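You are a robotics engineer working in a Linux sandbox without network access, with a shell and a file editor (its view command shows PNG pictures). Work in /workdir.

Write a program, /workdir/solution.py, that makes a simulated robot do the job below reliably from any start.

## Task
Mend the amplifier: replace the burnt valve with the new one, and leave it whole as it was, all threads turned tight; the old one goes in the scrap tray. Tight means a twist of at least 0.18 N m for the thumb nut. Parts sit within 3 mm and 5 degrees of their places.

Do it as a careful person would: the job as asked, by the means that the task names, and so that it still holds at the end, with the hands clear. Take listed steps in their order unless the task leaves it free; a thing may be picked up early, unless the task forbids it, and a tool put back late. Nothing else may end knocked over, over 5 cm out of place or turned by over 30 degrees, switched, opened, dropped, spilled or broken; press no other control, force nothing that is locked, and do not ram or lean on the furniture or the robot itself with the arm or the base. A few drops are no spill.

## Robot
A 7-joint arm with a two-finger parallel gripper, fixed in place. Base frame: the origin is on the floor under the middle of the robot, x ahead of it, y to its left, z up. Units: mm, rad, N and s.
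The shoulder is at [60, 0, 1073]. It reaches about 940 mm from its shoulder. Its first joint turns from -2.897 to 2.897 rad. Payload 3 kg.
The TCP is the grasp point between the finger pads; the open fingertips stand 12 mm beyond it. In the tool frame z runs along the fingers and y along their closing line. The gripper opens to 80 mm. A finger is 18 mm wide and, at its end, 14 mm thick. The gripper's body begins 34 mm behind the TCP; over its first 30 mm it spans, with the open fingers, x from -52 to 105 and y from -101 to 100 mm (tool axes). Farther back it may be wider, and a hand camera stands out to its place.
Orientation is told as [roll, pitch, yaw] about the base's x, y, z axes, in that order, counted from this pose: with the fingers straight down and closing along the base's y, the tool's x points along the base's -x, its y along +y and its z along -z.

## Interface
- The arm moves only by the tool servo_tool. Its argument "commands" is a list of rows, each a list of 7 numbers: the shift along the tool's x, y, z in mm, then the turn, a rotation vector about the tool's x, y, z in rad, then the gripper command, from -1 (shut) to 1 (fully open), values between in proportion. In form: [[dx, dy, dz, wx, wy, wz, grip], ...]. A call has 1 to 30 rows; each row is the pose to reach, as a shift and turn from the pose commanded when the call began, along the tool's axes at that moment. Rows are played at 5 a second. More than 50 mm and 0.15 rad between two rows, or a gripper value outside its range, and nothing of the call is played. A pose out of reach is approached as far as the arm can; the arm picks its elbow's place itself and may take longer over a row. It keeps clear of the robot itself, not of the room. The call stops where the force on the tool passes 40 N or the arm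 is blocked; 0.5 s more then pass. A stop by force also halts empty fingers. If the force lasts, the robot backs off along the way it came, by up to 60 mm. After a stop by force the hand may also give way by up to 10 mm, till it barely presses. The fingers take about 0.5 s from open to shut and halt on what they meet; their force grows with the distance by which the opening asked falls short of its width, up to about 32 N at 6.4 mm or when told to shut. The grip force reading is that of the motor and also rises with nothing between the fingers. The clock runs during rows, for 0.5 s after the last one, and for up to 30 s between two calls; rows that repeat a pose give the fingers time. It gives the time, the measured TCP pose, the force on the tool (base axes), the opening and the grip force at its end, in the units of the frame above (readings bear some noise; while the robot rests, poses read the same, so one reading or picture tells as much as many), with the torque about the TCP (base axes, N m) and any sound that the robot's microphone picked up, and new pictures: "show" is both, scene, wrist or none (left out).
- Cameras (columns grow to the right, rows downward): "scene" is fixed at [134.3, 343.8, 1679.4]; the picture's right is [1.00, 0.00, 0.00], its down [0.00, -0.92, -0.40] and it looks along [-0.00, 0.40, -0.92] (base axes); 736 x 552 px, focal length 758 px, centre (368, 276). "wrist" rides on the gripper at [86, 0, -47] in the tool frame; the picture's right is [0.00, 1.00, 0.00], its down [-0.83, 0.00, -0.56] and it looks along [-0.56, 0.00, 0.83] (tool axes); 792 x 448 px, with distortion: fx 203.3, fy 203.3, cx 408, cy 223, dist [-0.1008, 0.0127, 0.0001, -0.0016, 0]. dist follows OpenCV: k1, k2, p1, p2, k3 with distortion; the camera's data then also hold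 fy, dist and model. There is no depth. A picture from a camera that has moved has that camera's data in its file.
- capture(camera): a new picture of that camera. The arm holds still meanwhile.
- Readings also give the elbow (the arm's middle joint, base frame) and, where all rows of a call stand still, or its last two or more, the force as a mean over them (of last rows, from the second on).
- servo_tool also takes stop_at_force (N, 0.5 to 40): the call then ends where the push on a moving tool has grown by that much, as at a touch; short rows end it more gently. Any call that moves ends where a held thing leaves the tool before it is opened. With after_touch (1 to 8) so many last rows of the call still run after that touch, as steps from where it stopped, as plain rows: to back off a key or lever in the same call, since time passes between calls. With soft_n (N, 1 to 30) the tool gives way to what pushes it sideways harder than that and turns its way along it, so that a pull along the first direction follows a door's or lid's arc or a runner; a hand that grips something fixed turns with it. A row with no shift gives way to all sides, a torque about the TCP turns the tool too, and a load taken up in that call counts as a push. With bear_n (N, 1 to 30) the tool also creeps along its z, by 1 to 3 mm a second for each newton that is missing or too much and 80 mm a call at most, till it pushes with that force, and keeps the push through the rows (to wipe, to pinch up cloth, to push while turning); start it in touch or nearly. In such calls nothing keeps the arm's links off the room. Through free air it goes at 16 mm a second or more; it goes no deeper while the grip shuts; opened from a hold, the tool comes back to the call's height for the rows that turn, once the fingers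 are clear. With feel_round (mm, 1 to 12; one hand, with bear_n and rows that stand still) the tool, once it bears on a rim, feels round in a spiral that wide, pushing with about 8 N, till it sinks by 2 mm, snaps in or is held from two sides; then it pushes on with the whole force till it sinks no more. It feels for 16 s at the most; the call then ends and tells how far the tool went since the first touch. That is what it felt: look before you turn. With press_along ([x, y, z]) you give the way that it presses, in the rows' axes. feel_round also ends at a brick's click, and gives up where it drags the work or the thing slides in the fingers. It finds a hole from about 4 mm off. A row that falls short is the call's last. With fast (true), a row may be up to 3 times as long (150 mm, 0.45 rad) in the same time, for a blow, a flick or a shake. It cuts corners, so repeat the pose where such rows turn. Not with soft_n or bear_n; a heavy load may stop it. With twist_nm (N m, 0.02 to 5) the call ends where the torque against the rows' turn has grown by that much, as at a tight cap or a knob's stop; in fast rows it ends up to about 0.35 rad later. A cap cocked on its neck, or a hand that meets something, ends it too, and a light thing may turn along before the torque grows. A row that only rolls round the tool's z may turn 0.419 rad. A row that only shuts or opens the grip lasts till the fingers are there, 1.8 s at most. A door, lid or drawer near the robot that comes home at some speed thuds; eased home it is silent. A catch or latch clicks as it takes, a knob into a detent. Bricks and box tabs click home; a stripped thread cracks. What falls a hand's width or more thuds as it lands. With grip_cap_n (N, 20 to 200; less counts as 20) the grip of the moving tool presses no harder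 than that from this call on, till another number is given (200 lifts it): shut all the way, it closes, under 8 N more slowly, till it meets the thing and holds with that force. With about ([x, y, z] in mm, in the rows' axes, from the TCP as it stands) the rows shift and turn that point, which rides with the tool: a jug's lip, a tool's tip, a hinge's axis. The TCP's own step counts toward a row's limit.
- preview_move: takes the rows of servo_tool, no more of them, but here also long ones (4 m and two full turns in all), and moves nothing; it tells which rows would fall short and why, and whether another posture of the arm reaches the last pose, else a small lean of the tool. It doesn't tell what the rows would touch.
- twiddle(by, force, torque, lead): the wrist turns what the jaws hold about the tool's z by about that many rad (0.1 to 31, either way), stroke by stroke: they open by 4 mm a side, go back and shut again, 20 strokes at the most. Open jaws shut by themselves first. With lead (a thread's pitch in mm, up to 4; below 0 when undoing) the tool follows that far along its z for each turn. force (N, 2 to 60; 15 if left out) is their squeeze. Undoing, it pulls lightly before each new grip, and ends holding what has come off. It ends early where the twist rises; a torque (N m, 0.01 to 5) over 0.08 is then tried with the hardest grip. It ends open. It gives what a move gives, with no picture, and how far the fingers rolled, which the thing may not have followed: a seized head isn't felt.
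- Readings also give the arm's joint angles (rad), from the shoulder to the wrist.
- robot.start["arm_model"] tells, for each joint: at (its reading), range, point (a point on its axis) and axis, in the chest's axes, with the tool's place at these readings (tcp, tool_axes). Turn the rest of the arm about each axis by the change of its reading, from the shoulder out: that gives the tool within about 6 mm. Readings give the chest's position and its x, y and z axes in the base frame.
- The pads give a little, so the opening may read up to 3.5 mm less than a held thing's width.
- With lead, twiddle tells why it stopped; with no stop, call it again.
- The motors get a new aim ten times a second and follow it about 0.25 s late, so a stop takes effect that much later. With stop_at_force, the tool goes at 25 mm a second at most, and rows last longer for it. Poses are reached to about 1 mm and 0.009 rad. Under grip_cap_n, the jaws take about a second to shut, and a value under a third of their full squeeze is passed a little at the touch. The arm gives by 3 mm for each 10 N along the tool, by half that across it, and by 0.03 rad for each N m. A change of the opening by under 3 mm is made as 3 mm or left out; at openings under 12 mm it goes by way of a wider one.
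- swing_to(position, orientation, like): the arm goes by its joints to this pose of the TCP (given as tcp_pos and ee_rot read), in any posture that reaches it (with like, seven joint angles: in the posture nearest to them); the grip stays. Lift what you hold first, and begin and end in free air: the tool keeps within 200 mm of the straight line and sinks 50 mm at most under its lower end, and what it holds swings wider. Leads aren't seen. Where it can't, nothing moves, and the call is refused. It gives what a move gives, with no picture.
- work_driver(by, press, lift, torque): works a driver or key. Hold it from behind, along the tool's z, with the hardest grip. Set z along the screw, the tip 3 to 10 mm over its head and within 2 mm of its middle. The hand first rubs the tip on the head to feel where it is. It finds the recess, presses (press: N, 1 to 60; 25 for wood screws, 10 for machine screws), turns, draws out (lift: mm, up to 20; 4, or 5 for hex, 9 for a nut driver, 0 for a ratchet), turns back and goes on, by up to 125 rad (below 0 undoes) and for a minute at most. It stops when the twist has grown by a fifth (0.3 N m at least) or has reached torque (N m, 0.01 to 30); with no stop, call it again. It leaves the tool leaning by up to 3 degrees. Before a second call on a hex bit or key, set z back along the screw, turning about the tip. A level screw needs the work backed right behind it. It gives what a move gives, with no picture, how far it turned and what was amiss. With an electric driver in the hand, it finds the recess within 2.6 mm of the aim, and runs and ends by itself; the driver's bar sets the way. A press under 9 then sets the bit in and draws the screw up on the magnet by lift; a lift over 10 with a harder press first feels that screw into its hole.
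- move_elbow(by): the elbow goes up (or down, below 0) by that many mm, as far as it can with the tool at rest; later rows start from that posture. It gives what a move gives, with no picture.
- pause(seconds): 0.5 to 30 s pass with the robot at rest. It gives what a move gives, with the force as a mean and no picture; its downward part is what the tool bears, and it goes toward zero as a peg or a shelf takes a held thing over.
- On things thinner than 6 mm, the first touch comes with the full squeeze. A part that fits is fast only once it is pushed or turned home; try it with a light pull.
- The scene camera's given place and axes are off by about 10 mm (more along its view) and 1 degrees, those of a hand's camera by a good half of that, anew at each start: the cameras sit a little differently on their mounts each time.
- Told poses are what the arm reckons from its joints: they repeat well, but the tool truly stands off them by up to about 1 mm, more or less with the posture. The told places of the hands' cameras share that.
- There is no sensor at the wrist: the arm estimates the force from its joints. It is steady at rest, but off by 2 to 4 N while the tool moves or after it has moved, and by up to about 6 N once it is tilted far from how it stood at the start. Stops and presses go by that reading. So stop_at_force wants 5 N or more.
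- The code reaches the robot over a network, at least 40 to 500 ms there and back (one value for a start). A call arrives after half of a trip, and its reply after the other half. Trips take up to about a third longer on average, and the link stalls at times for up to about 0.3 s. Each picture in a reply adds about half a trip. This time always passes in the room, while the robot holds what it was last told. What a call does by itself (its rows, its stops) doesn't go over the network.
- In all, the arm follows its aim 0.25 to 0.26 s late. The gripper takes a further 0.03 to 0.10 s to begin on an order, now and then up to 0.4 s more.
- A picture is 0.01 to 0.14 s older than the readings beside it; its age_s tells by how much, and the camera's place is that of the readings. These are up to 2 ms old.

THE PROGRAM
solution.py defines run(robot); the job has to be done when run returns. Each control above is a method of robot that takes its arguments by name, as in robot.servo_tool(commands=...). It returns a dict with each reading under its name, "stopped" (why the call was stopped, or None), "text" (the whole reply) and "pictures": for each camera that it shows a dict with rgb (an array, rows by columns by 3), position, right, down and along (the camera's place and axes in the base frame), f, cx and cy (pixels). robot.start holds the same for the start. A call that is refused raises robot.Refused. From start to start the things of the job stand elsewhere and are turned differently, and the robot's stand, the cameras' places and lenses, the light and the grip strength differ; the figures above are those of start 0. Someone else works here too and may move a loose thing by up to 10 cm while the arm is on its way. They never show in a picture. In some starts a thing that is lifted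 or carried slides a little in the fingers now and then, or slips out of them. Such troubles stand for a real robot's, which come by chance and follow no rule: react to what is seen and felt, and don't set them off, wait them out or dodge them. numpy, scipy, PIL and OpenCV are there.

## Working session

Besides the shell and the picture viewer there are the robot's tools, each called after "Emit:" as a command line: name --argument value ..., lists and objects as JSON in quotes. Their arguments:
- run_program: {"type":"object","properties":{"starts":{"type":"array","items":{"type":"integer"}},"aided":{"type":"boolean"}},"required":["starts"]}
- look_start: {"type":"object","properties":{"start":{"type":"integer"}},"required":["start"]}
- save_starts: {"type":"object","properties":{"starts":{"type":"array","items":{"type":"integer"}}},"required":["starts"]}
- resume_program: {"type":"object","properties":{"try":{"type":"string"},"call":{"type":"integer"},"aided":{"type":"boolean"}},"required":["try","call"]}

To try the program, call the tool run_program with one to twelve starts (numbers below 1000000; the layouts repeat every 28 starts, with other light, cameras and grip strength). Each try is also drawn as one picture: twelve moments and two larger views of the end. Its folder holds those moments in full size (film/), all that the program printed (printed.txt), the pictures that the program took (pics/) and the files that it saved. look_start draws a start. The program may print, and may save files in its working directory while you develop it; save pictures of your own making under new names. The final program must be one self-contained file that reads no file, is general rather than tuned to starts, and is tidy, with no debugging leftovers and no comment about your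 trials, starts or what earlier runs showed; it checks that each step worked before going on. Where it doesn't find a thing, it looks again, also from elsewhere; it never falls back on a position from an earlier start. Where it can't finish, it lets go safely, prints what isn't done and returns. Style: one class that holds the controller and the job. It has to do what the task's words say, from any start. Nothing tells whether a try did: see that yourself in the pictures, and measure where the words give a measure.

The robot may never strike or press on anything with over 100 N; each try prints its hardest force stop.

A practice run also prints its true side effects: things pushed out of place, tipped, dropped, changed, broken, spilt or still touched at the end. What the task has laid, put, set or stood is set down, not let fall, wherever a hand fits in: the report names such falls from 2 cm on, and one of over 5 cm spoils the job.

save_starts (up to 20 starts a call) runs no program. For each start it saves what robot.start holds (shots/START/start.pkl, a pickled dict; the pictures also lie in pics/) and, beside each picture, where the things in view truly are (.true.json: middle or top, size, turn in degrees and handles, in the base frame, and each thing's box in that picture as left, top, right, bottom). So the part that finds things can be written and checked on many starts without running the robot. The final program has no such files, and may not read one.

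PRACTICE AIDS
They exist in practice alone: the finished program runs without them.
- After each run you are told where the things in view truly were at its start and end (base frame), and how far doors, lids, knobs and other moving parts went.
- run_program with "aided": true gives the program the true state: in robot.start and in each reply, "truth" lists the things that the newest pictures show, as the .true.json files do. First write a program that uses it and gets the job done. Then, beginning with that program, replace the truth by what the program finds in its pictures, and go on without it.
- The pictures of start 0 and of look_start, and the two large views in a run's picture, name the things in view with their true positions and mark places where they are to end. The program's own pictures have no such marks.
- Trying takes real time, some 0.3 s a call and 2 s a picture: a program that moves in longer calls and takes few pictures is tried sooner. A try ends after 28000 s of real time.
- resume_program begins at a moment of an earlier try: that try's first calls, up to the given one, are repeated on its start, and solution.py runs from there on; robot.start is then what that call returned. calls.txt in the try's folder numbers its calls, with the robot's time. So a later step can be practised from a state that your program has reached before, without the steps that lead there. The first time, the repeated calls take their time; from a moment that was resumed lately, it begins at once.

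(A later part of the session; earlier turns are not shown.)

```bash
cd /workdir; cat dev/p1.py
```

```text
"""Replaces the amplifier's burnt valve.

Units are mm, rad and N. Poses are 4 x 4 matrices. Once the amplifier is found, all work is done in
its frame: the origin is on the bench under the stud, x to the right, y to the back and z up.
"""
import itertools
import math
from types import SimpleNamespace

import cv2
import numpy as np
from numpy.linalg import inv, norm
from scipy.ndimage import uniform_filter1d
from scipy.spatial.transform import Rotation

DARK, YELLOW, RED, WOOD, BEIGE = (-1 / 3, -1 / 3, -1 / 3), (.5, .5, -1), (1, -.5, -.5), (1, 0, -1), (.5, .5, -.7)


def shift(x=0., y=0., z=0.):
    pose = np.eye(4)
    pose[:3, 3] = x, y, z
    return pose


def turn(x=0., y=0., z=0.):
    pose = np.eye(4)
    pose[:3, :3] = cv2.Rodrigues(np.array([x, y, z], float))[0]
    return pose


def motion(six):
    return shift(*six[:3]) @ turn(*six[3:6])


def rotvec(pose):
    return Rotation.from_matrix(pose[:3, :3]).as_rotvec()


def carry(pose, points):
    return np.asarray(points, float) @ pose[:3, :3].T + pose[:3, 3]


def block(x, y, z, pose=np.eye(4)):
    """A box with the given extents along the axes of a pose."""
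    low, high = np.sort(np.array([x, y, z], float)).T
    return SimpleNamespace(pose=pose @ shift(*(low + high) / 2), half=(high - low) / 2)


def placed(pose, blocks):
    return [SimpleNamespace(pose=pose @ b.pose, half=b.half) for b in blocks]


def corners(box):
    return carry(box.pose, box.half * list(itertools.product((-1, 1), repeat=3)))


def lathe(*profile):
    """The vertices of a round solid, from (radius, height) pairs."""
    angle = np.linspace(0, 2 * math.pi, 48, endpoint=False)
    return np.vstack([np.c_[r * np.cos(angle), r * np.sin(angle), np.full(48, z)] for r, z in profile])


def hidden(points, blocks, margin):
    """Which points, given in a camera's frame, lie behind one of the boxes."""
    covered = np.zeros(len(points), bool)
    for box in blocks:
        back = inv(box.pose)
        eye = back[:3, 3]
        ray = carry(back, points) - eye + 1e-9
        near, far = (-box.half - margin - eye) / ray, (box.half + margin - eye) / ray
        enter, leave = np.minimum(near, far).max(1), np.maximum(near, far).min(1)
        covered |= (enter < leave) & (leave > 0) & (enter < 1 - 4 * (margin + 1) / norm(ray, axis=1))
    return covered


def project(view, points):
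    """The pixels of points given in the camera's frame."""
    k1, k2, p1, p2, k3 = view.dist
    x, y = (points[:, :2] / np.maximum(points[:, 2:], 1)).T
    r = x * x + y * y
    gain = 1 + r * (k1 + r * (k2 + r * k3))
    bent = np.c_[x * gain + 2 * p1 * x * y + p2 * (r + 2 * x * x), y * gain + p1 * (r + 2 * y * y) + 2 * p2 * x * y]
    return bent * view.focal + view.centre


def in_frame(view, pixels):
    return ((pixels > 2) & (pixels < np.array(view.rgb.shape[1::-1]) - 3)).all(-1)


def colours(view, pixels):
    """The colours at an array (rows, columns, 2) of pixel positions."""
    return cv2.remap(view.rgb, pixels.astype(np.float32), None, cv2.INTER_LINEAR, borderMode=cv2.BORDER_REPLICATE)


def outline(view, pose, solid, blockers):
    """Points along the silhouette of a convex solid, their pixels, outward normals and whether they are in sight."""
    seen = carry(pose, solid)
    flat = seen[:, :2] / np.maximum(seen[:, 2:], 1) * view.focal
    ring = cv2.convexHull(flat.astype(np.float32), returnPoints=False).ravel()
    ring = np.r_[ring, ring[0]]
    run = np.r_[0, np.cumsum(norm(np.diff(project(view, seen[ring]).clip(-500, 1500), axis=0), axis=1))]
    stations = np.linspace(0, run[-1], int(np.clip(run[-1] / 2, 12, 300)), endpoint=False)
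    points, ahead = (np.stack([np.interp(stations + step, run, axis) for axis in solid[ring].T], 1) for step in (0, .3))
    seen = carry(pose, points)
    pixels = project(view, seen)
    tangent = project(view, carry(pose, ahead)) - pixels
    free = in_frame(view, pixels) & (seen[:, 2] > 5) & ~hidden(seen, view.hand, 3)
    free &= ~hidden(seen, placed(pose, blockers), 1)
    return points, pixels, tangent[:, ::-1] * [1, -1] / (norm(tangent, axis=1, keepdims=True) + 1e-9), free


def find_edges(view, pixels, normals, tint, reach):
    """How far along each normal the nearest strong edge lies, and its contrast.

    The tint weighs red, green and blue so that the inside scores higher than the outside;
    without one, any change of colour counts.
    """
    steps = np.arange(-reach - 1.5, reach + 1.6, .5)
    profile = colours(view, pixels[:, None] + normals[:, None] * steps[:, None])
    profile = uniform_filter1d(profile, 3, axis=0, mode='wrap')
    drop = profile[:, :-4] + profile[:, 1:-3] - profile[:, 3:-1] - profile[:, 4:]
    response = norm(drop, axis=2) / 3.5 if tint is None else drop @ np.array(tint) / 2
    level = uniform_filter1d(profile.max(2), 5, axis=1)[:, 2:-2] + 20 if tint == DARK else 1
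    steps = steps[2:-2]
    peak = (response[:, 1:-1] >= response[:, :-2]) & (response[:, 1:-1] >= response[:, 2:])
    score = peak * np.sqrt((response / level)[:, 1:-1].clip(0)) * np.exp(-.5 * (steps[1:-1] / reach) ** 2)
    rows, best = np.arange(len(pixels)), score.argmax(1) + 1
    before, top, after = (response[rows, best + k] for k in (-1, 0, 1))
    offset = steps[best] + .25 * np.clip((after - before) / (2 * top - before - after + 1e-6), -1, 1)
    return offset, top * (score.max(1) > 0)


def fit_outlines(views, pose_in, faces, spread, reaches, blockers=()):
    """Adjusts parameters till a model's outlines lie on the edges in the views.

    pose_in(x, view) is the model's pose in the view's camera frame, faces are (solid, tint) pairs,
    spread is how far each parameter is expected from 0 and reaches are the search ranges in pixels.
    Returns the parameters and the share of the visible outline that lies on an edge.
    """
    spread = np.array(spread, float)
    x = np.zeros(len(spread))
    for reach in reaches:
        marks = []
        for view in views:
            pose = pose_in(x, view)
            for solid, tint in faces:
                points, pixels, normals, free = outline(view, pose, solid, blockers)
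                offset, contrast = find_edges(view, pixels, normals, tint, reach)
                goal = (pixels * normals).sum(1) + offset
                marks.append((view, points[free], normals[free], goal[free], ((contrast[free] - 3) / 12).clip(0, 1)))
        weight = np.concatenate([mark[4] for mark in marks])
        if weight.sum() < 8:
            return x, 0.

        def misses(trial):
            poses = {id(view): pose_in(trial, view) for view in views}
            return np.concatenate([(project(view, carry(poses[id(view)], points)) * normals).sum(1) - goal
                                   for view, points, normals, goal, _ in marks])

        for _ in range(4):
            miss = misses(x)
            slope = np.stack([(misses(x + step) - miss) * 100 for step in np.diag(spread) / 100], 1)
            trust = weight / (1 + (miss / (reach / 4)) ** 2)
            x = x - spread * np.linalg.solve((slope.T * trust) @ slope + np.eye(len(x)),
                                             slope.T @ (trust * miss) + x / spread)
    return x, float(np.mean((abs(miss) < 1) & (weight > .2)))


def search_outlines(views, pose, trials, faces, blockers=()):
    """Of many trial poses near a model's pose, the one whose outlines run best along edges in the views."""
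    support = np.zeros(len(trials))
    for view, (solid, tint) in itertools.product(views, faces):
        points, _, normals, free = outline(view, view.eye @ pose, solid, blockers)
        if free.sum() > 3:
            some = np.flatnonzero(free)[::math.ceil(free.sum() / 40)]
            seen = (view.eye @ trials @ np.c_[points[some], np.ones(len(some))].T)[:, :3].transpose(0, 2, 1)
            pixels = project(view, seen.reshape(-1, 3)).reshape(len(trials), -1, 2)
            across = normals[some] * max(1.3, 1.2 * view.focal[0] / norm(seen.mean((0, 1))))
            drop = np.log((colours(view, pixels - across) + 15) / (colours(view, pixels + across) + 15))
            support += np.tanh((norm(drop, axis=2) / 1.7 if tint is None else drop @ np.array(tint)) / .3).mean(1)
    return trials[support.argmax()]


def jiggles(pivot, step=2., turn_step=.05):
    """A grid of small motions in the x-y plane of a pose, turning about its origin."""
    shifts = np.array([shift(x * step, y * step) for x in range(-5, 6) for y in range(-5, 6)])
    turns = np.array([turn(z=k * turn_step) for k in range(-7, 8)])
    return pivot @ (shifts[:, None] @ turns).reshape(-1, 4, 4) @ inv(pivot)


def ground_plan(view, height, area, cell):
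    """The picture laid on a level plane, the plane's points, and which of them the camera sees."""
    x, y = np.meshgrid(np.arange(*area[0], cell), np.arange(*area[1], cell))
    points = np.stack([x, y, np.full(x.shape, height)], -1)
    seen = carry(view.eye, points.reshape(-1, 3))
    pixels = project(view, seen)
    valid = in_frame(view, pixels) & (seen[:, 2] > 5) & ~hidden(seen, view.hand, 3)
    return colours(view, pixels.reshape(*x.shape, 2)), points, valid.reshape(x.shape)


def shade(rgb, tint):
    """One value per pixel: the darkness, or how strongly the tint's colour shows."""
    if tint == DARK:
        return -np.log(2 * rgb.max(-1) - rgb.min(-1) + 20)
    if tint == RED:
        return (rgb[..., 0] - 1.9 * rgb[..., 1]).clip(0) / (rgb.max(-1) + 25)
    return (np.minimum(rgb[..., 0], 1.3 * rgb[..., 1]) - 1.15 * rgb[..., 2]).clip(0) / (rgb.max(-1) + 25)


def slopes(image):
    return np.nan_to_num(np.stack(np.gradient(image), -1))


def match_plan(image, valid, patches, yaws, cell, noise):
    """Scores a pattern of (x range, y range, value) patches at every cell of a plan, by its values and
    by the direction of its edges. Returns the best score and its yaw for each cell."""
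    def correlate(a, b):
        return cv2.filter2D(a.astype(np.float32), -1, b.astype(np.float32), borderType=cv2.BORDER_CONSTANT)

    size = int(max(math.hypot(max(map(abs, x)), max(map(abs, y))) for x, y, _ in patches) / cell) + 1
    grid = np.mgrid[-size:size + 1, -size:size + 1] * cell
    edges = slopes(np.where(valid, image, np.nan))
    edges /= norm(edges, axis=2, keepdims=True) + noise / 3
    image = (image - np.median(image[valid])).clip(-noise) * valid
    scores = []
    for yaw in yaws:
        u, v = grid[1] * math.cos(yaw) + grid[0] * math.sin(yaw), grid[0] * math.cos(yaw) - grid[1] * math.sin(yaw)
        pattern = np.full(u.shape, np.nan)
        for (x0, x1), (y0, y1), value in patches:
            pattern[(u >= x0) & (u <= x1) & (v >= y0) & (v <= y1)] = value
        share, rim = np.isfinite(pattern) / np.isfinite(pattern).sum(), slopes(pattern)
        rim /= norm(rim, axis=2, keepdims=True) + .05
        pattern = np.nan_to_num((pattern - np.nanmean(pattern)) / np.nanstd(pattern))
        variance = correlate(image ** 2, share) - correlate(image, share) ** 2
        values = correlate(image, share * pattern) / np.sqrt(variance.clip(0) + noise ** 2)
        directions = sum(correlate(edges[..., k], rim[..., k]) for k in (0, 1)) / norm(rim, axis=2).sum()
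        scores.append(np.sqrt(values.clip(0) * directions.clip(0)) * valid)
    return np.max(scores, 0), np.asarray(yaws)[np.argmax(scores, 0)]


def peaks(score, count, least):
    """The cells of the highest separate maxima."""
    rows, columns = np.nonzero((score >= cv2.dilate(score, np.ones((15, 15), np.uint8))) & (score > least))
    return [(rows[k], columns[k]) for k in np.argsort(-score[rows, columns])[:count]]


def likeness(view, pose, solids, tint):
    """How well a model, painted as (convex solid, value) pairs in their order, matches a tint round it in a view."""
    hulls = [cv2.convexHull(project(view, carry(view.eye @ pose, solid)).astype(np.float32)) for solid, _ in solids]
    corner = np.vstack(hulls).min(0)[0].round() - 6
    columns, rows = (np.vstack(hulls).max(0)[0] - corner + 6).astype(int).clip(max=200)
    painted = np.zeros((rows, columns), np.uint8)
    for hull, (_, value) in zip(hulls, solids):
        cv2.fillConvexPoly(painted, ((hull - corner) * 16).astype(np.int32), 255 * value, cv2.LINE_AA, 4)
    seen = shade(colours(view, np.stack(np.meshgrid(range(columns), range(rows)), -1) + corner), tint)
    seen = seen.clip(max=np.median(seen[painted > 200]) * .8)
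    return np.mean((seen - seen.mean()) * (painted - painted.mean())) / (seen.std() * painted.std() + 1e-6)
```

```bash
cd /workdir; cat dev/p2.py
```

```text
def skin(blocks, spacing):
    """Points spread over the faces of boxes."""
    clouds = []
    for box in blocks:
        axes = [np.linspace(-1, 1, int(2 * half / spacing) + 2) for half in box.half]
        grid = np.stack(np.meshgrid(*axes), -1).reshape(-1, 3)
        clouds.append(carry(box.pose, grid[abs(grid).max(1) == 1] * box.half))
    return np.vstack(clouds)


def clearance(points, blocks):
    """The least distance from points to boxes, negative inside one."""
    least = 99.
    for box in blocks:
        outside = abs(carry(inv(box.pose), points)) - box.half
        outside = outside[outside.max(1) < max(least, 0)]
        if len(outside):
            least = min(least, (norm(outside.clip(0), axis=1) + outside.max(1).clip(max=0)).min())
    return least


def rod(radius, heights):
    """Boxes that together nearly fill an upright cylinder."""
    return [block((-.87 * radius, .87 * radius), (-radius / 2, radius / 2), heights, turn(z=k * math.pi / 3))
            for k in range(3)]


def between_pads(pose):
    """A part's pose in the tool frame, once the flat pads have centred and squared it."""
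    y, z = (0, math.copysign(1, pose[1, 1]), 0), pose[:3, 2] * (1, 0, 1) / norm(pose[[0, 2], 2])
    squared = shift(pose[0, 3], 0, pose[2, 3])
    squared[:3, :3] = np.c_[np.cross(y, z), y, z]
    return squared


def upright_tilt(pose):
    """The tilt of the hand at which a part stands upright, from the part's pose in the tool frame."""
    return math.atan2(pose[0, 2], -pose[2, 2])


def overhead(x, y, z, yaw, tilt=0.):
    """A tool pose with the fingers down and the camera looking toward yaw."""
    return shift(x, y, z) @ turn(z=yaw) @ turn(y=tilt) @ FINGERS_DOWN


def valve_grip(at, slope=0., short=0., roll=0., flip=0):
    """A tool pose across a valve, that far from its foot and short of its axis. The fingers slope toward the foot,
    and the camera is on the dome's side unless the hand is flipped."""
    return (shift(z=at) @ turn(z=math.pi + roll) @ shift(x=short) @ turn(y=-math.pi / 2 - slope)
            @ turn(z=flip * math.pi))


def finger_blocks(opening):
    return [block((-9, 9), (side * (opening / 2 + inner), side * (opening / 2 + outer)), z) for side in (-1, 1)
            for inner, outer, z in ((0, 14, (-10, FINGERTIP)), (2, 23, (-22, -10)), (6, 31, (-34, -22)))]


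def hand_points(opening):
    return np.vstack([skin(finger_blocks(opening), 4), HAND_BODY])


def lying(x, y, floor, yaw):
    """The pose of a valve on its side."""
    return shift(x, y, floor + VALVE.level) @ turn(z=yaw) @ VALVE.rest


def brownness(view, pose):
    """The ratio of red to blue in a valve's glass, against that of the whole picture."""
    seen = view.eye @ pose
    across = np.cross(seen[:3, 2], seen[:3, 3])
    glass = [carry(seen, (0, 0, z)) + across * k / norm(across) for z in range(44, 72, 2) for k in range(-6, 7, 3)]
    inside, whole = (np.median((rgb[..., 0] + 8) / (rgb[..., 2] + 8))
                     for rgb in (colours(view, project(view, np.array(glass))[None]), view.rgb))
    return inside / whole


def nut_solids(seen):
    """The nut as a camera sees it, given its pose in the camera's frame: brass, with the nearer end of its bore."""
    return [(KNURL, 1), (COLLAR, 1), (lathe((2.4, 16 if seen[:3, 2] @ seen[:3, 3] < 0 else 0)), 0)]


def middle(name, pose):
    """The point by which a thing's place is reckoned."""
    return (pose @ inv(PARTS[name].rest))[:3, 3]


def on_bench(points):
    """How far the points stay inside the free part of the bench."""
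    low, high = np.transpose(FREE_BENCH)
    return min((points[:, :2] - low).min(), (high - points[:, :2]).min())


FINGERS_DOWN = turn(y=math.pi)
CAMERA_AT, FINGERTIP = (86, 0, -47), 12
PALM = block((-52, 6), (-101, 101), (-110, -37))
HAND_BODY = np.vstack([
    skin([block((-54, 34), (-103, 103), (-70, -32)), block((34, 110), (-24, 24), (-70, -32))], 10),
    skin([block((-54, 34), (-103, 103), (-110, -70)), block((-55, 55), (-55, 55), (-230, -110))], 25)])
TILT_RANGE = (-.5, .87)  # how far the hand can tilt with its fingertips on the bench

# The amplifier and its surroundings.
DECK, CAGE_TOP, CRUISE = 58, 150, 290
SOCKET = shift(36, 0, 47)
SEATS = {'nut': shift(z=CAGE_TOP), 'cage': shift(z=DECK), 'burnt valve': SOCKET, 'new valve': SOCKET}
THREAD_PITCH, THREAD_LENGTH, TIGHT = .8, 5.5, .18
THREAD_ANGLE = THREAD_LENGTH / THREAD_PITCH * math.tau
AMPLIFIER = [block((-135, 135), (-38, 122), (0, DECK)), block((2, 60), (-56, -38), (0, 44)),
             block((64, 118), (64, 112), (DECK, 106)), block((-124, -54), (62, 114), (DECK, 120)),
             block((-14, 14), (74, 102), (DECK, 110)), block((-50, -22), (-14, 14), (DECK, 128))]
STUD = block((-2.5, 2.5), (-2.5, 2.5), (DECK, 163))
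BENCH = block((-700, 900), (-210, 500), (-60, 0))
NEIGHBOURS = block((465, 900), (-210, 300), (0, 50))
FREE_BENCH = ((-165, 430), (-195, 115))
SEARCH_AREA = ((-200, 480), (-240, 200))

# Places for the hand camera: x, y, z, yaw and, for some, tilt.
OVERVIEW, FRONT_VIEW = (0, -150, 370, 1.57), (0, -250, 250, 1.57, -.5)
BENCH_VIEWS = [(20, -130, 300, 1.57), (290, -130, 300, 1.57)]
SPARE_VIEWS = [(150, -200, 280, 1.57), (340, 20, 280, 3.), (-110, -120, 280, .6), (90, 40, 320, 3.75),
               (-70, 50, 310, -.7)]
CALIBRATION_VIEWS = [(-110, -70, 290, .3), FRONT_VIEW, (120, -30, 290, 3.), (80, 60, 310, 3.9),
                     (-30, -20, 310, 1.57, .35), (-70, 50, 310, -.7)] + BENCH_VIEWS

# How the hand holds the parts, and the room that it needs at the tray and at a lying valve.
NUT_HOLD, CAGE_HOLD, VALVE_HOLD = 17, 77, valve_grip(65, .14)
TRAY_ROOM = skin([block((-80, 80), (-60, 60), (0, 55)), block((-70, 70), (-110, 110), (50, 120)),
                  block((-150, 150), (-35, 35), (50, 120))], 15)
VALVE_ROOM = np.vstack([carry(hold, hand_points(44)[::3]) for hold in (VALVE_HOLD, valve_grip(45, flip=1))])

# Holds on a lying valve, each with a cost: those fit for the socket, others that lift it, and those on its crown.
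READY_HOLDS = [(valve_grip(at, slope, 1.5), abs(at - 63) / 8 + abs(slope - .14) * 10)
               for at in (60, 63, 66, 69) for slope in (.08, .14)]
LIFTING_HOLDS, CROWN_HOLDS = (
    [(valve_grip(at, slope, short, roll, flip), abs(at - 45) / 20 + abs(slope) * 4 + abs(roll) * 10)
     for at in (21, 40, 47, 54, 61, 68, 75) for slope in (-.3, -.15, 0, .15, .3) for flip in (0, 1)
     for short, roll in depths] for depths in ([(3, 0), (6, -.15), (6, .15)], [(17, 0), (10, -.35), (10, .35)]))

VALVE_BASE, VALVE_PLATE = (lathe((16, 11), (16, 32)), DARK), (lathe((8.5, 40), (8.5, 74)), DARK)
VALVE_DOME = (lathe((14.3, 77), *[(14.3 * math.cos(a), 80 + 12 * math.sin(a)) for a in np.linspace(0, 1.5, 8)]), None)
KNURL, COLLAR = lathe((12.4, 6), (12.4, 16)), lathe((6.7, 0), (6.7, 6))
NUT_RESTS = [(0, 11), (math.pi, 5), (.65, 12.3), (math.pi / 2, 12.4)]  # tilt, and height of the knurl's middle
CAGE_BLOCK = block((-60, 60), (-27, 27), (0, 92))
HOLDER_BLOCK = block((-30, 30), (-30, 30), (0, 18))

# A thing fills its blocks and shows the outlines of its faces, unless its core hides them. From above it shows
# a pattern in its tint, at a level over what it rests on; rest is its pose seen from the pattern's middle.
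# Standoffs say how far above and beside it the camera goes for a close look. Grip is the opening asked to hold it:
# only a little under its width, so that the fingers can't fling it away should it slip.
VALVE = SimpleNamespace(
    grip=21, blocks=[block((-10, 10), (-10, 10), (0, 11)), block((-14, 14), (-15, 15), (11, 91))],
    faces=[VALVE_BASE, VALVE_PLATE, VALVE_DOME], standoffs=[(210, 45), (260, 45)],
    core=rod(14.5, (12, 31)) + rod(7, (33, 76)) + rod(12.5, (78, 84)),
    tint=DARK, level=15.5, rest=turn(y=math.pi / 2 + .035) @ shift(z=-40.5), yaws=np.radians(range(0, 360, 10)),
    pattern=[((-44, 56), (-23, 23), 0), ((-38, -29), (-9, 9), .45), ((-10, 35), (-13.5, 13.5), .25),
             ((-30, -8), (-16, 16), 1), ((-8, 36), (-10, 10), .55), ((-7, -1), (-6, 6), .3)])
NUT = SimpleNamespace(
    grip=20.5, blocks=[block((-11, 11), (-11, 11), (0, 16))], faces=[(KNURL, YELLOW)], core=[],
    standoffs=[(150, 100), (200, 125), (250, 145)], tint=YELLOW, level=11, rest=shift(z=-11), yaws=[0.],
    pattern=[((-21, 21), (-21, 21), 0), ((-13, 13), (-6, 6), 1), ((-6, 6), (-13, 13), 1), ((-10, 10), (-10, 10), 1)])
CAGE = SimpleNamespace(
    grip=50, blocks=[CAGE_BLOCK], faces=[(corners(CAGE_BLOCK), DARK)], core=[], standoffs=[(205, 45)],
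    tint=DARK, level=85, rest=shift(z=-85), yaws=np.radians(range(0, 180, 6)),
    pattern=[((-76, 76), (-42, 42), 0), ((-62, 62), (-29, 29), 1)])
TRAY = SimpleNamespace(
    blocks=[block((-75, 75), (-55, 55), (0, 2))] + [block((70 * k, 75 * k), (-55, 55), (0, 30)) for k in (-1, 1)]
    + [block((-75, 75), (50 * k, 55 * k), (0, 30)) for k in (-1, 1)],
    faces=[(np.vstack([lathe((13, 0), (14.5, 30)) + [60 * a, 40 * b, 0] for a in (-1, 1) for b in (-1, 1)]), RED)],
    core=[], standoffs=[(268, 45)], tint=RED, level=22, rest=shift(z=-22), yaws=np.radians(range(0, 180, 6)),
    pattern=[((-90, 90), (-70, 70), 0), ((-75, 75), (-55, 55), 1)])
HOLDER = SimpleNamespace(
    blocks=[HOLDER_BLOCK], faces=[(corners(HOLDER_BLOCK), WOOD)], core=[],
    tint=WOOD, level=16, rest=shift(z=-16), yaws=np.radians(range(0, 90, 10)),
    pattern=[((-42, 42), (-42, 42), 0), ((-30, 30), (-30, 30), 1), ((-9, 9), (-9, 9), np.nan)])
PARTS = {'cage': CAGE, 'tray': TRAY, 'holder': HOLDER, 'new valve': VALVE, 'burnt valve': VALVE, 'nut': NUT}

# The outlines that show of a part between the fingers. The new valve's base is dark only on its top rim.
HELD_FACES = {'cage': CAGE.faces, 'nut': NUT.faces + [(lathe((2.4, 16)), DARK)],
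              'burnt valve': [VALVE_BASE, VALVE_DOME], 'new valve': [(lathe((16, 31)), DARK), VALVE_DOME]}

# The closed amplifier as it shows in a picture: its outlines, and patches with their darkness.
CLOSED_CAGE = placed(shift(z=DECK), [CAGE_BLOCK])
AMPLIFIER_FACES = [(KNURL + [0, 0, CAGE_TOP], YELLOW), (corners(CLOSED_CAGE[0]), DARK),
                   (corners(block((-135, 135), (-38, 122), (DECK, DECK))), None),
                   (corners(block((-135, 135), (-38, -38), (8, DECK))), BEIGE)]
AMPLIFIER_SHADES = np.array([
    (a, b, z, darkness) for x, y, z, darkness in (
        ((-55, 55), (18, 24), CAGE_TOP, 1), ((-55, 55), (-24, -18), CAGE_TOP, 1), ((-57, -30), (-24, 24), CAGE_TOP, 1),
        ((30, 57), (-24, 24), CAGE_TOP, 1), ((68, 114), (74, 100), 106, 1), ((-120, -58), (74, 100), 120, 1),
        ((85, 130), (-33, 30), DECK, 0), ((-130, -85), (-33, 30), DECK, 0), ((-50, -20), (108, 118), DECK, 0),
        ((25, 55), (108, 118), DECK, 0), ((-125, 125), (-38, -38), 50, -.3), ((-125, 125), (-90, -70), 0, -.2))
    for a in np.linspace(*x, 6) for b in np.linspace(*y, 3)])
```

```bash
cd /workdir; sed -n 1,420p dev/p3.py
```

```text
class Mender:
    """Controls the arm and does the job."""

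    def __init__(self, robot):
        self.robot = robot
        self.reply = robot.start
        self.arm = robot.start['arm_model']
        self.limits = np.array(self.arm['range'])
        self.chest = shift(*robot.start['chest position']) @ np.block(
            [[np.array(robot.start['chest axes']).T, np.zeros((3, 1))], [np.zeros((1, 3)), 1]])
        self.frame = np.eye(4)             # the amplifier in the robot's base frame
        self.start = self.tool             # the tool's first pose, in the base frame
        self.mount = np.eye(4)             # the hand camera's true pose, seen from its told pose
        self.bias = np.eye(4)              # the shift that makes what it shows agree with what the hand felt
        self.opening = 80.                 # the opening last asked of the jaws
        self.side = None                   # how the hand comes at the valve socket
        self.touches = 0                   # how often the fingers have centred on the screwed-on nut
        self.home = {}                     # the poses of cage and valve as the hand found them on the amplifier
        self.where = {}                    # the poses of the things that are not in the hand
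        self.lost = {'new valve', 'tray'}  # the things that have to be looked for
        self.mounted = {'nut', 'cage', 'burnt valve'}
        self.fitted = set()                # those of the mounted parts that were put on and checked
        self.scrapped = False              # whether the burnt valve lies in the tray
        self.snapped = False               # whether the valve was heard to snap home
        self.held = None                   # the name of the part in the hand
        self.in_hand = None                # its pose in the tool frame

    # ---- Readings

    @property
    def tool(self):
        pose = shift(*self.reply['tcp_pos'])
        pose[:3, :3] = Rotation.from_euler('xyz', self.reply['ee_rot']).as_matrix()
        return inv(self.frame) @ pose @ FINGERS_DOWN

    @property
    def load(self):
        """The pose of the part in the hand."""
        return self.tool @ self.in_hand

    @property
    def gripping(self):
        return self.reply['grip_width'] > self.opening + 1.8

    def view(self, picture, on_hand=True, of_load=False):
        told = shift(*picture['position'])
        told[:3, :3] = Rotation.from_matrix(np.array([picture[k] for k in ('right', 'down', 'along')]).T).as_matrix()
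        eye = inv(self.bias @ told @ self.mount if on_hand else told) @ self.frame
        hand = finger_blocks(self.reply['grip_width']) + [PALM]
        if self.held and not of_load:
            hand += placed(self.in_hand, PARTS[self.held].blocks)
        return SimpleNamespace(
            rgb=picture['rgb'].astype(np.float32), told=told, eye=eye,
            focal=np.array([picture['f'], picture.get('fy', picture['f'])]),
            centre=np.array([picture['cx'], picture['cy']]), dist=picture.get('dist', [0.] * 5),
            hand=placed(eye @ self.tool, hand) if on_hand else [])

    def look(self, camera='wrist', of_load=False):
        return self.view(self.robot.capture(camera=camera)['pictures'][camera], camera == 'wrist', of_load)

    # ---- The arm's kinematics

    def links(self, joints):
        """The tool's pose, and each joint's axis and a point on it."""
        pose, axes, points = inv(self.frame) @ self.chest, [], []
        for angle, at, axis, point in zip(joints, self.arm['at'], self.arm['axis'], self.arm['point']):
            axes.append(pose[:3, :3] @ axis)
            points.append(carry(pose, point))
            step = turn(*np.multiply(axis, angle - at))
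            step[:3, 3] = point - step[:3, :3] @ point
            pose = pose @ step
        tool = shift(*self.arm['tcp'])
        tool[:3, :3] = np.array(self.arm['tool_axes']).T
        return pose @ tool, np.array(axes), np.array(points)

    @property
    def shoulder(self):
        return carry(inv(self.frame) @ self.chest, self.arm['point'][0])

    def outward(self, x, y):
        """The direction from the shoulder to a place."""
        return math.atan2(y - self.shoulder[1], x - self.shoulder[0])

    def raised(self, pose, height):
        """A tool pose lifted to a height, and moved outward where the elbow could not fold enough."""
        lift = max(0, height - pose[2, 3])
        way = (carry(pose, (0, 0, -210)) - self.shoulder)[:2]
        return shift(*way / norm(way) * np.clip(370 - norm(way), 0, lift * .6), lift) @ pose

    def posture(self, goal, seed=None):
        """Joint angles that reach a pose well inside their ranges, or None."""
        middle, half = self.limits.mean(1), np.ptp(self.limits, axis=1) / 2
        x, y, _ = (self.frame @ goal)[:3, 3] - self.chest[:3, 3] - self.arm['point'][0]
        wrists = [0] if goal[2, 2] < -.7 else [-1.8, 1.8]
        seeds = [[math.atan2(y, x), .3, 0, 1.9, wrist, .9, roll] for wrist in wrists for roll in (-2.7, -.8, 1.1)]
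        best, least = None, np.inf
        for joints in np.array(seeds if seed is None else [seed], float):
            for step in range(45):
                tool, axes, points = self.links(joints)
                miss = np.r_[(goal - tool)[:3, 3] / 300, rotvec(goal @ inv(tool))]
                slope = np.vstack([np.cross(axes, tool[:3, 3] - points).T / 300, axes.T])
                inverse = slope.T @ inv(slope @ slope.T + 1e-3 * np.eye(6))
                strain = (joints - middle) / half
                relax = (-strain ** 9 * [1, 1, 1, 0, 1, 1, 1] - [0, 0, .4 * joints[2], 0, 0, 0, 0]) * .4 * (step < 36)
                change = inverse @ miss + relax - inverse @ (slope @ relax)
                joints = np.clip(joints + change / max(1, abs(change).max() / .4), *(self.limits + [.03, -.03]).T)
            cost = (strain ** 10).sum() + .1 * joints[2] ** 2
            if norm(miss) < .003 and cost < least:
                best, least = joints, cost
        return best

    def arm_points(self, joints):
        """Points on the forearm and wrist."""
        tool, _, points = self.links(joints)
        spine = np.vstack([np.linspace(points[3], points[5], 8), np.linspace(points[5], carry(tool, (0, 0, -210)), 3)])
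        ball = np.array([p for p in itertools.product((-1, 0, 1), repeat=3) if any(p)])
        return (spine[:, None] + 62 * ball / norm(ball, axis=1, keepdims=True)).reshape(-1, 3)

    def ease(self, pose):
        """How far the joints stay from their limits, and the elbow from lying over, on the way down to a pose.
        0 if the pose is out of reach."""
        hover = shift(z=45) @ pose
        joints = self.posture(hover)
        if joints is None:
            return 0.
        way = [self.posture(at, joints) for at in (pose, *(self.raised(hover, hover[2, 3] + z) for z in (60, 160)))]
        if any(q is None for q in way):
            return 0.
        way = np.array(way + [joints])
        return min(abs(way[..., None] - self.limits).min(), max(.01, 1 - abs(way[:, 2]).max()))

    def choose(self, options):
        """Of (score, tool poses, result) options, the result of the best that the arm reaches, at ease if it can."""
        ranked, strained = sorted(options, key=lambda option: -option[0]), None
        for _, poses, result in ranked[:30] + ranked[30::len(ranked) // 90 + 1]:
            ease = min(map(self.ease, poses))
            if ease > .15:
                return result
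            if ease and strained is None:
                strained = result
        return strained

    def obstacles(self, *ignored):
        """Boxes round all that stands on the bench and behind it."""
        behind = max([128.] + [max(corners(b)[:, 1]) + 5 for b in self.blocks_of('tray')])
        leaflet = block((-300, 900), (0, 200), (0, 310), shift(y=behind) @ turn(x=-.45))
        things = [b for name in self.where if name not in ignored for b in self.blocks_of(name)]
        return AMPLIFIER + [STUD, NEIGHBOURS, leaflet] + things

    def blocks_of(self, name):
        return placed(self.where[name], PARTS[name].blocks) if name in self.where else []

    # ---- Motion

    def play(self, rows, **options):
        """Plays rows of shifts and turns in the tool frame. Returns whether they ran to their end."""
        commands = [[*map(float, row), self.opening / 40 - 1] for row in rows]
        self.reply = self.robot.servo_tool(commands=commands, **options)
        self.snapped |= 'snap' in self.reply['text']
        return not self.reply['stopped']

    def jaws(self, opening):
        self.opening = float(opening)
        self.play(np.zeros((2, 6)))

    def nudge(self, x=0., y=0., z=0., yaw=0., **options):
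        """A small step from the commanded pose, along the amplifier's axes."""
        axes = self.tool[:3, :3].T
        return self.play([np.r_[axes @ (x, y, z), axes @ (0, 0, yaw)]], **options)

    def move(self, goal, step=30., **options):
        """Goes straight to a pose. Returns whether nothing stopped the arm."""
        for _ in range(8):
            way = inv(self.tool) @ goal
            way = np.r_[way[:3, 3], rotvec(way)]
            count = max(1, math.ceil(max(norm(way[:3]) / step, norm(way[3:]) / .14)))
            if not self.play([way * k / count for k in range(1, min(count, 30) + 1)], **options):
                return False
            if count <= 30:
                break
        return True

    def miss(self, goal):
        """How far the tool is from a pose, with a degree counted as a millimetre."""
        way = inv(self.tool) @ goal
        return max(norm(way[:3, 3]), math.degrees(norm(rotvec(way))))

    def arrive(self, goal, within=1.5):
        """Goes straight to a pose through free air and settles there."""
        for _ in range(4):
            if self.miss(goal) < within or not self.move(goal):
                break
        self.check_grip()
        if self.miss(goal) > 4:
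            raise RuntimeError('the arm could not reach its goal')

    def feel(self, goal, force=8., step=1.5):
        """Creeps to a pose. Returns whether something stopped the hand twice at the same place."""
        last = None
        for _ in range(5):
            if self.move(goal, step, stop_at_force=force):
                self.check_grip()
                return False
            self.check_grip()
            if last is not None and norm((self.tool - last)[:3, 3]) < 1:
                break
            last = self.tool
        return True

    def rise(self, height):
        if self.tool[2, 3] < height - 3:
            self.move(shift(z=height - self.tool[2, 3]) @ self.tool)
        self.check_grip()

    def swing(self, goal, joints):
        """Goes to a posture with all joints turning evenly, in legs that are short enough to keep to that way.
        Where the robot refuses a leg, the arm raises its elbow and the tool follows the same way in straight steps."""
        start = np.array(self.reply['joint angles'])
        legs = math.ceil(abs((joints - start) * [1, 1, 1, 1, 1, 1, .4]).max() + 1e-6)
        postures = np.linspace(start, joints, 4 * legs + 1)[1:]
        poses = np.array([self.links(posture)[0] for posture in postures[:-1]] + [goal])
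        for like, steps in zip(postures[3::4], np.split(poses, legs)):
            end = self.frame @ steps[-1]
            try:
                self.reply = self.robot.swing_to(
                    position=end[:3, 3].tolist(), like=like.tolist(),
                    orientation=Rotation.from_matrix((end @ FINGERS_DOWN)[:3, :3]).as_euler('xyz').tolist())
            except self.robot.Refused:
                self.reply = self.robot.move_elbow(by=200)
                all(map(self.move, steps))
            self.check_grip()
            if self.miss(steps[-1]) > 10:
                raise RuntimeError('the arm was stopped on its way')

    def cross_to(self, goal, joints):
        """Goes up and swings over to above a pose, at the lowest height that clears everything.
        Returns whether there was such a way."""
        blocks, points = self.obstacles() + [BENCH], hand_points(self.reply['grip_width'])[::3]
        if self.held:
            points = np.vstack([points, carry(self.in_hand, skin(PARTS[self.held].blocks, 10))])
        lowest = min(self.tool[2, 3], goal[2, 3])
        ends = [(self.tool, self.reply['joint angles']), (goal, joints)]
        tops = list(ends)
        for height in np.arange(lowest, max(lowest + 1, CRUISE + 150), 25):
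            for k, (pose, seed) in enumerate(ends):
                above = self.posture(self.raised(pose, height), seed)
                tops[k] = tops[k] if above is None else (self.raised(pose, height), above)
            if any(clearance(np.vstack([carry(self.links(q)[0], points), self.arm_points(q)]), blocks) < 22
                   for q in np.linspace(tops[0][1], tops[1][1], 25)):
                continue
            gaps = [[clearance(carry(pose, points), blocks) for pose in np.linspace(end[0], top[0], 10)]
                    for end, top in zip(ends, tops)]
            if all(min(gap) > min(gap[0] - 3, 10) for gap in gaps):
                if self.miss(tops[0][0]) > 3:
                    self.move(tops[0][0])
                    self.check_grip()
                self.swing(*tops[1])
                return True
        return False

    def travel(self, goal, joints=None, within=1.5):
        """Goes to a pose from above, if need be by way of the middle of the bench."""
        joints = self.posture(goal, joints)
        if joints is None:
            raise RuntimeError('a pose is out of reach')
        if not self.cross_to(goal, joints):
            via = overhead(80, 0, CRUISE + 50, self.outward(80, 0))
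            if not (self.cross_to(via, self.posture(via)) and self.cross_to(goal, joints)):
                raise RuntimeError('there is no free way to a pose')
        self.arrive(goal, within)

    def look_from(self, x, y, z, yaw, tilt=0.):
        """A picture with the hand camera at that place, or None if it can't get there."""
        for change in (0, .5, -.5):
            goal = shift(x, y, z) @ overhead(0, 0, 0, yaw + change, tilt) @ shift(*np.negative(CAMERA_AT))
            gap = clearance(carry(goal, hand_points(self.opening)), self.obstacles())
            if gap > 15 and self.posture(goal) is not None:
                self.travel(goal)
                return self.look()
        return None

    def look_round(self, spots):
        return [view for view in (self.look_from(*spot) for spot in spots) if view]

    def look_at(self, name, place):
        """Up to two close pictures of a thing, from different sides."""
        yaws, views = self.outward(*place[:2]) + np.array([-.6, .6, -1.5, 1.5, -2.4, 2.4]), []
        for (height, aside), yaw in itertools.product(PARTS[name].standoffs, yaws):
            eye = place + (-aside * math.cos(yaw), -aside * math.sin(yaw), height)
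            if len(views) < 2 and not hidden((place - eye)[None], placed(shift(*-eye), self.screens(name)), 0)[0]:
                views += self.look_round([(*eye, yaw)])
        return views

    # ---- Finding the amplifier

    def spot_amplifier(self, view):
        """The amplifier's pose in the view's frame of reference, or None. It shows by its nut on the dark cage."""
        eye = inv(view.eye)[:3, 3]
        level = (inv(self.frame) @ self.chest)[2, 3] - 170
        reach = (eye[2] - level) * 1.6
        rgb, points, valid = ground_plan(view, level, [(c - reach, c + reach) for c in eye[:2]], 3)
        score, _ = match_plan(shade(rgb, YELLOW), valid, NUT.pattern, NUT.yaws, 3, .05)
        best, highest = None, .5
        darkness = AMPLIFIER_SHADES[:, 3]
        for cell in peaks(score, 10, .25):
            poses = [shift(*eye + (points[cell] - eye) * scale) @ turn(z=yaw) @ shift(z=-CAGE_TOP - 12)
                     for scale in np.linspace(.7, 1.3, 19) for yaw in np.radians(range(0, 360, 5))]
            pixels = np.array([project(view, carry(view.eye @ pose, AMPLIFIER_SHADES[:, :3])) for pose in poses])
            seen = shade(colours(view, pixels), DARK)
            match = seen @ (darkness - darkness.mean()) / len(darkness) / darkness.std() / np.sqrt(seen.var(1) + .01)
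            if match.max() > .4:
                guess = poses[match.argmax()]
                x, share = fit_outlines([view], lambda x, v: v.eye @ guess @ shift(*x[:3]) @ turn(z=x[3]),
                                        AMPLIFIER_FACES, [30, 30, 60, .1], (12, 8, 4, 2), AMPLIFIER + CLOSED_CAGE)
                if share > highest:
                    best, highest = guess @ shift(*x[:3]) @ turn(z=x[3]), share
        return best

    def sightings(self):
        """Yields poses of the amplifier in the base frame, as both cameras show it during a sweep of the arm."""
        for angle in (0, .7, -.7, 1.4, -1.4, 2.1, -2.1):
            self.frame, self.where = np.eye(4), {}
            goal = turn(z=angle) @ self.start
            joints = self.posture(goal)
            if joints is not None and self.miss(goal) > 5:
                self.rise(goal[2, 3])
                self.swing(goal, joints)
            poses = [self.spot_amplifier(self.look(camera)) for camera in ('scene', 'wrist')]
            yield from [pose for pose in poses if pose is not None]

    def find_amplifier(self):
        """Makes the amplifier the frame of reference."""
        self.side, self.bias, self.lost = None, np.eye(4), {'new valve', 'tray'}
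        for self.frame in self.sightings():
            self.where = {name: SEATS[name] for name in self.mounted}
            view = self.look_from(*OVERVIEW)
            pose = view and self.spot_amplifier(view)
            if pose is not None and norm(pose[:3, 3]) < 120:
                self.frame = self.frame @ pose
                if self.calibrate([view] + self.look_round(CALIBRATION_VIEWS)):
                    return self.plan_side()
        raise RuntimeError('the amplifier was not found')

    def calibrate(self, views):
        """Fits the amplifier's pose and the hand camera's mount to views from all round. Returns whether they agree."""
        share = 0
        for count, reaches in ((1, (20, 10)), (2, (10, 6)), (4, (5, 3, 2, 2))):
            x, share = fit_outlines(
                views, lambda x, v: inv(v.told @ self.mount @ motion(x)) @ self.frame @ shift(*x[6:9]) @ turn(z=x[9]),
                AMPLIFIER_FACES[:count], [5] * 3 + [.01] * 3 + [10] * 3 + [.05], reaches, AMPLIFIER + CLOSED_CAGE)
            self.mount, self.frame = self.mount @ motion(x), self.frame @ shift(*x[6:9]) @ turn(z=x[9])
        if share < .6 or len(views) < 5:
            self.mount = np.eye(4)
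            return False
        for view in views:
            view.eye = inv(view.told @ self.mount) @ self.frame
        self.note_things(views[-2:])
        return True

    def correct(self, x=0., y=0., z=0.):
        """Shifts the frame, and with it all that the hand camera shows, to where the hand felt the amplifier."""
        frame = self.frame @ shift(x, y, z)
        self.bias, self.frame = frame @ inv(self.frame) @ self.bias, frame

    def plan_side(self):
        """Chooses the direction from which the hand takes a valve in the socket."""
        best = -np.inf
        blocks = self.obstacles(*self.mounted) + [BENCH]
        for azimuth in np.radians([-35, -42, -50, -57, -87, -92]):
            seat = SOCKET @ turn(z=azimuth + math.pi)
            goal = seat @ VALVE_HOLD
            joints = self.posture(goal)
            if joints is None or self.posture(shift(z=130) @ goal @ shift(z=-60), joints) is None:
                continue
            hand = np.vstack([carry(goal @ shift(z=-back), hand_points(34)) for back in (0, 30, 60)])
            arm = np.vstack([self.arm_points(joints), carry(shift(*-60 * goal[:3, 2]), self.arm_points(joints))])
            gap = min(clearance(hand, blocks), clearance(arm, blocks) - 5)
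            score = min(gap, 5) + 20 * min(.4, abs(joints[:, None] - self.limits).min())
            if gap > 1 and score > best:
                best, self.side = score, SimpleNamespace(seat=seat, joints=joints, points=np.vstack([hand, arm]))
        if self.side is None:
            raise RuntimeError('the valve socket is out of reach')

    # ---- Finding loose things

    def screens(self, name):
        """The boxes that may hide a thing."""
        return AMPLIFIER + (self.blocks_of('cage') if name != 'cage' else [])

    def shelves(self, name):
        """The boxes on whose tops a thing may rest."""
        if name != 'nut':
            return [BENCH]
        return [BENCH, AMPLIFIER[0]] + self.blocks_of('cage') + self.blocks_of('holder') + self.blocks_of('tray')[:1]

    def refine(self, name, pose, views, reaches=(4, 3, 2), rise=.3):
        """Fits a resting thing's place and yaw to the views. Returns its pose and how well it fits."""
        part, pivot = PARTS[name], middle(name, pose)
        is_round = name not in ('cage', 'tray', 'holder') and abs(pose[2, 2]) > .99

        def moved(x):
            return shift(*pivot + x[:3]) @ turn(z=x[3]) @ shift(*-pivot) @ pose

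        x, share = fit_outlines(views, lambda x, view: view.eye @ moved(x), part.faces,
                                [5, 5, rise, 1e-6 if is_round else .4 if part is NUT else .15], reaches,
                                placed(inv(pose), self.screens(name)) + part.core)
        return moved(x), share

    def orient_nut(self, guess, views):
        """Tells in which way a roughly found nut lies. Returns its pose and how well it fits."""
        x, y, z = middle('nut', self.refine('nut', guess, views, (10, 5, 3))[0])
        places = [carry(view.eye, [(x, y, z)]) for view in views]
        views = [view for view, place in zip(views, places) if in_frame(view, project(view, place))[0]
                 and not hidden(place, view.hand + placed(view.eye, self.screens('nut')), 0)[0]]
        fits = [(guess, 0.)]
        for tilt, height in NUT_RESTS if views else []:
            for yaw in np.radians(range(0, 360, 45)) if 0 < tilt < math.pi else [0]:
                pose = shift(x, y, guess[2, 3] + height) @ turn(z=yaw) @ turn(y=tilt) @ NUT.rest
```

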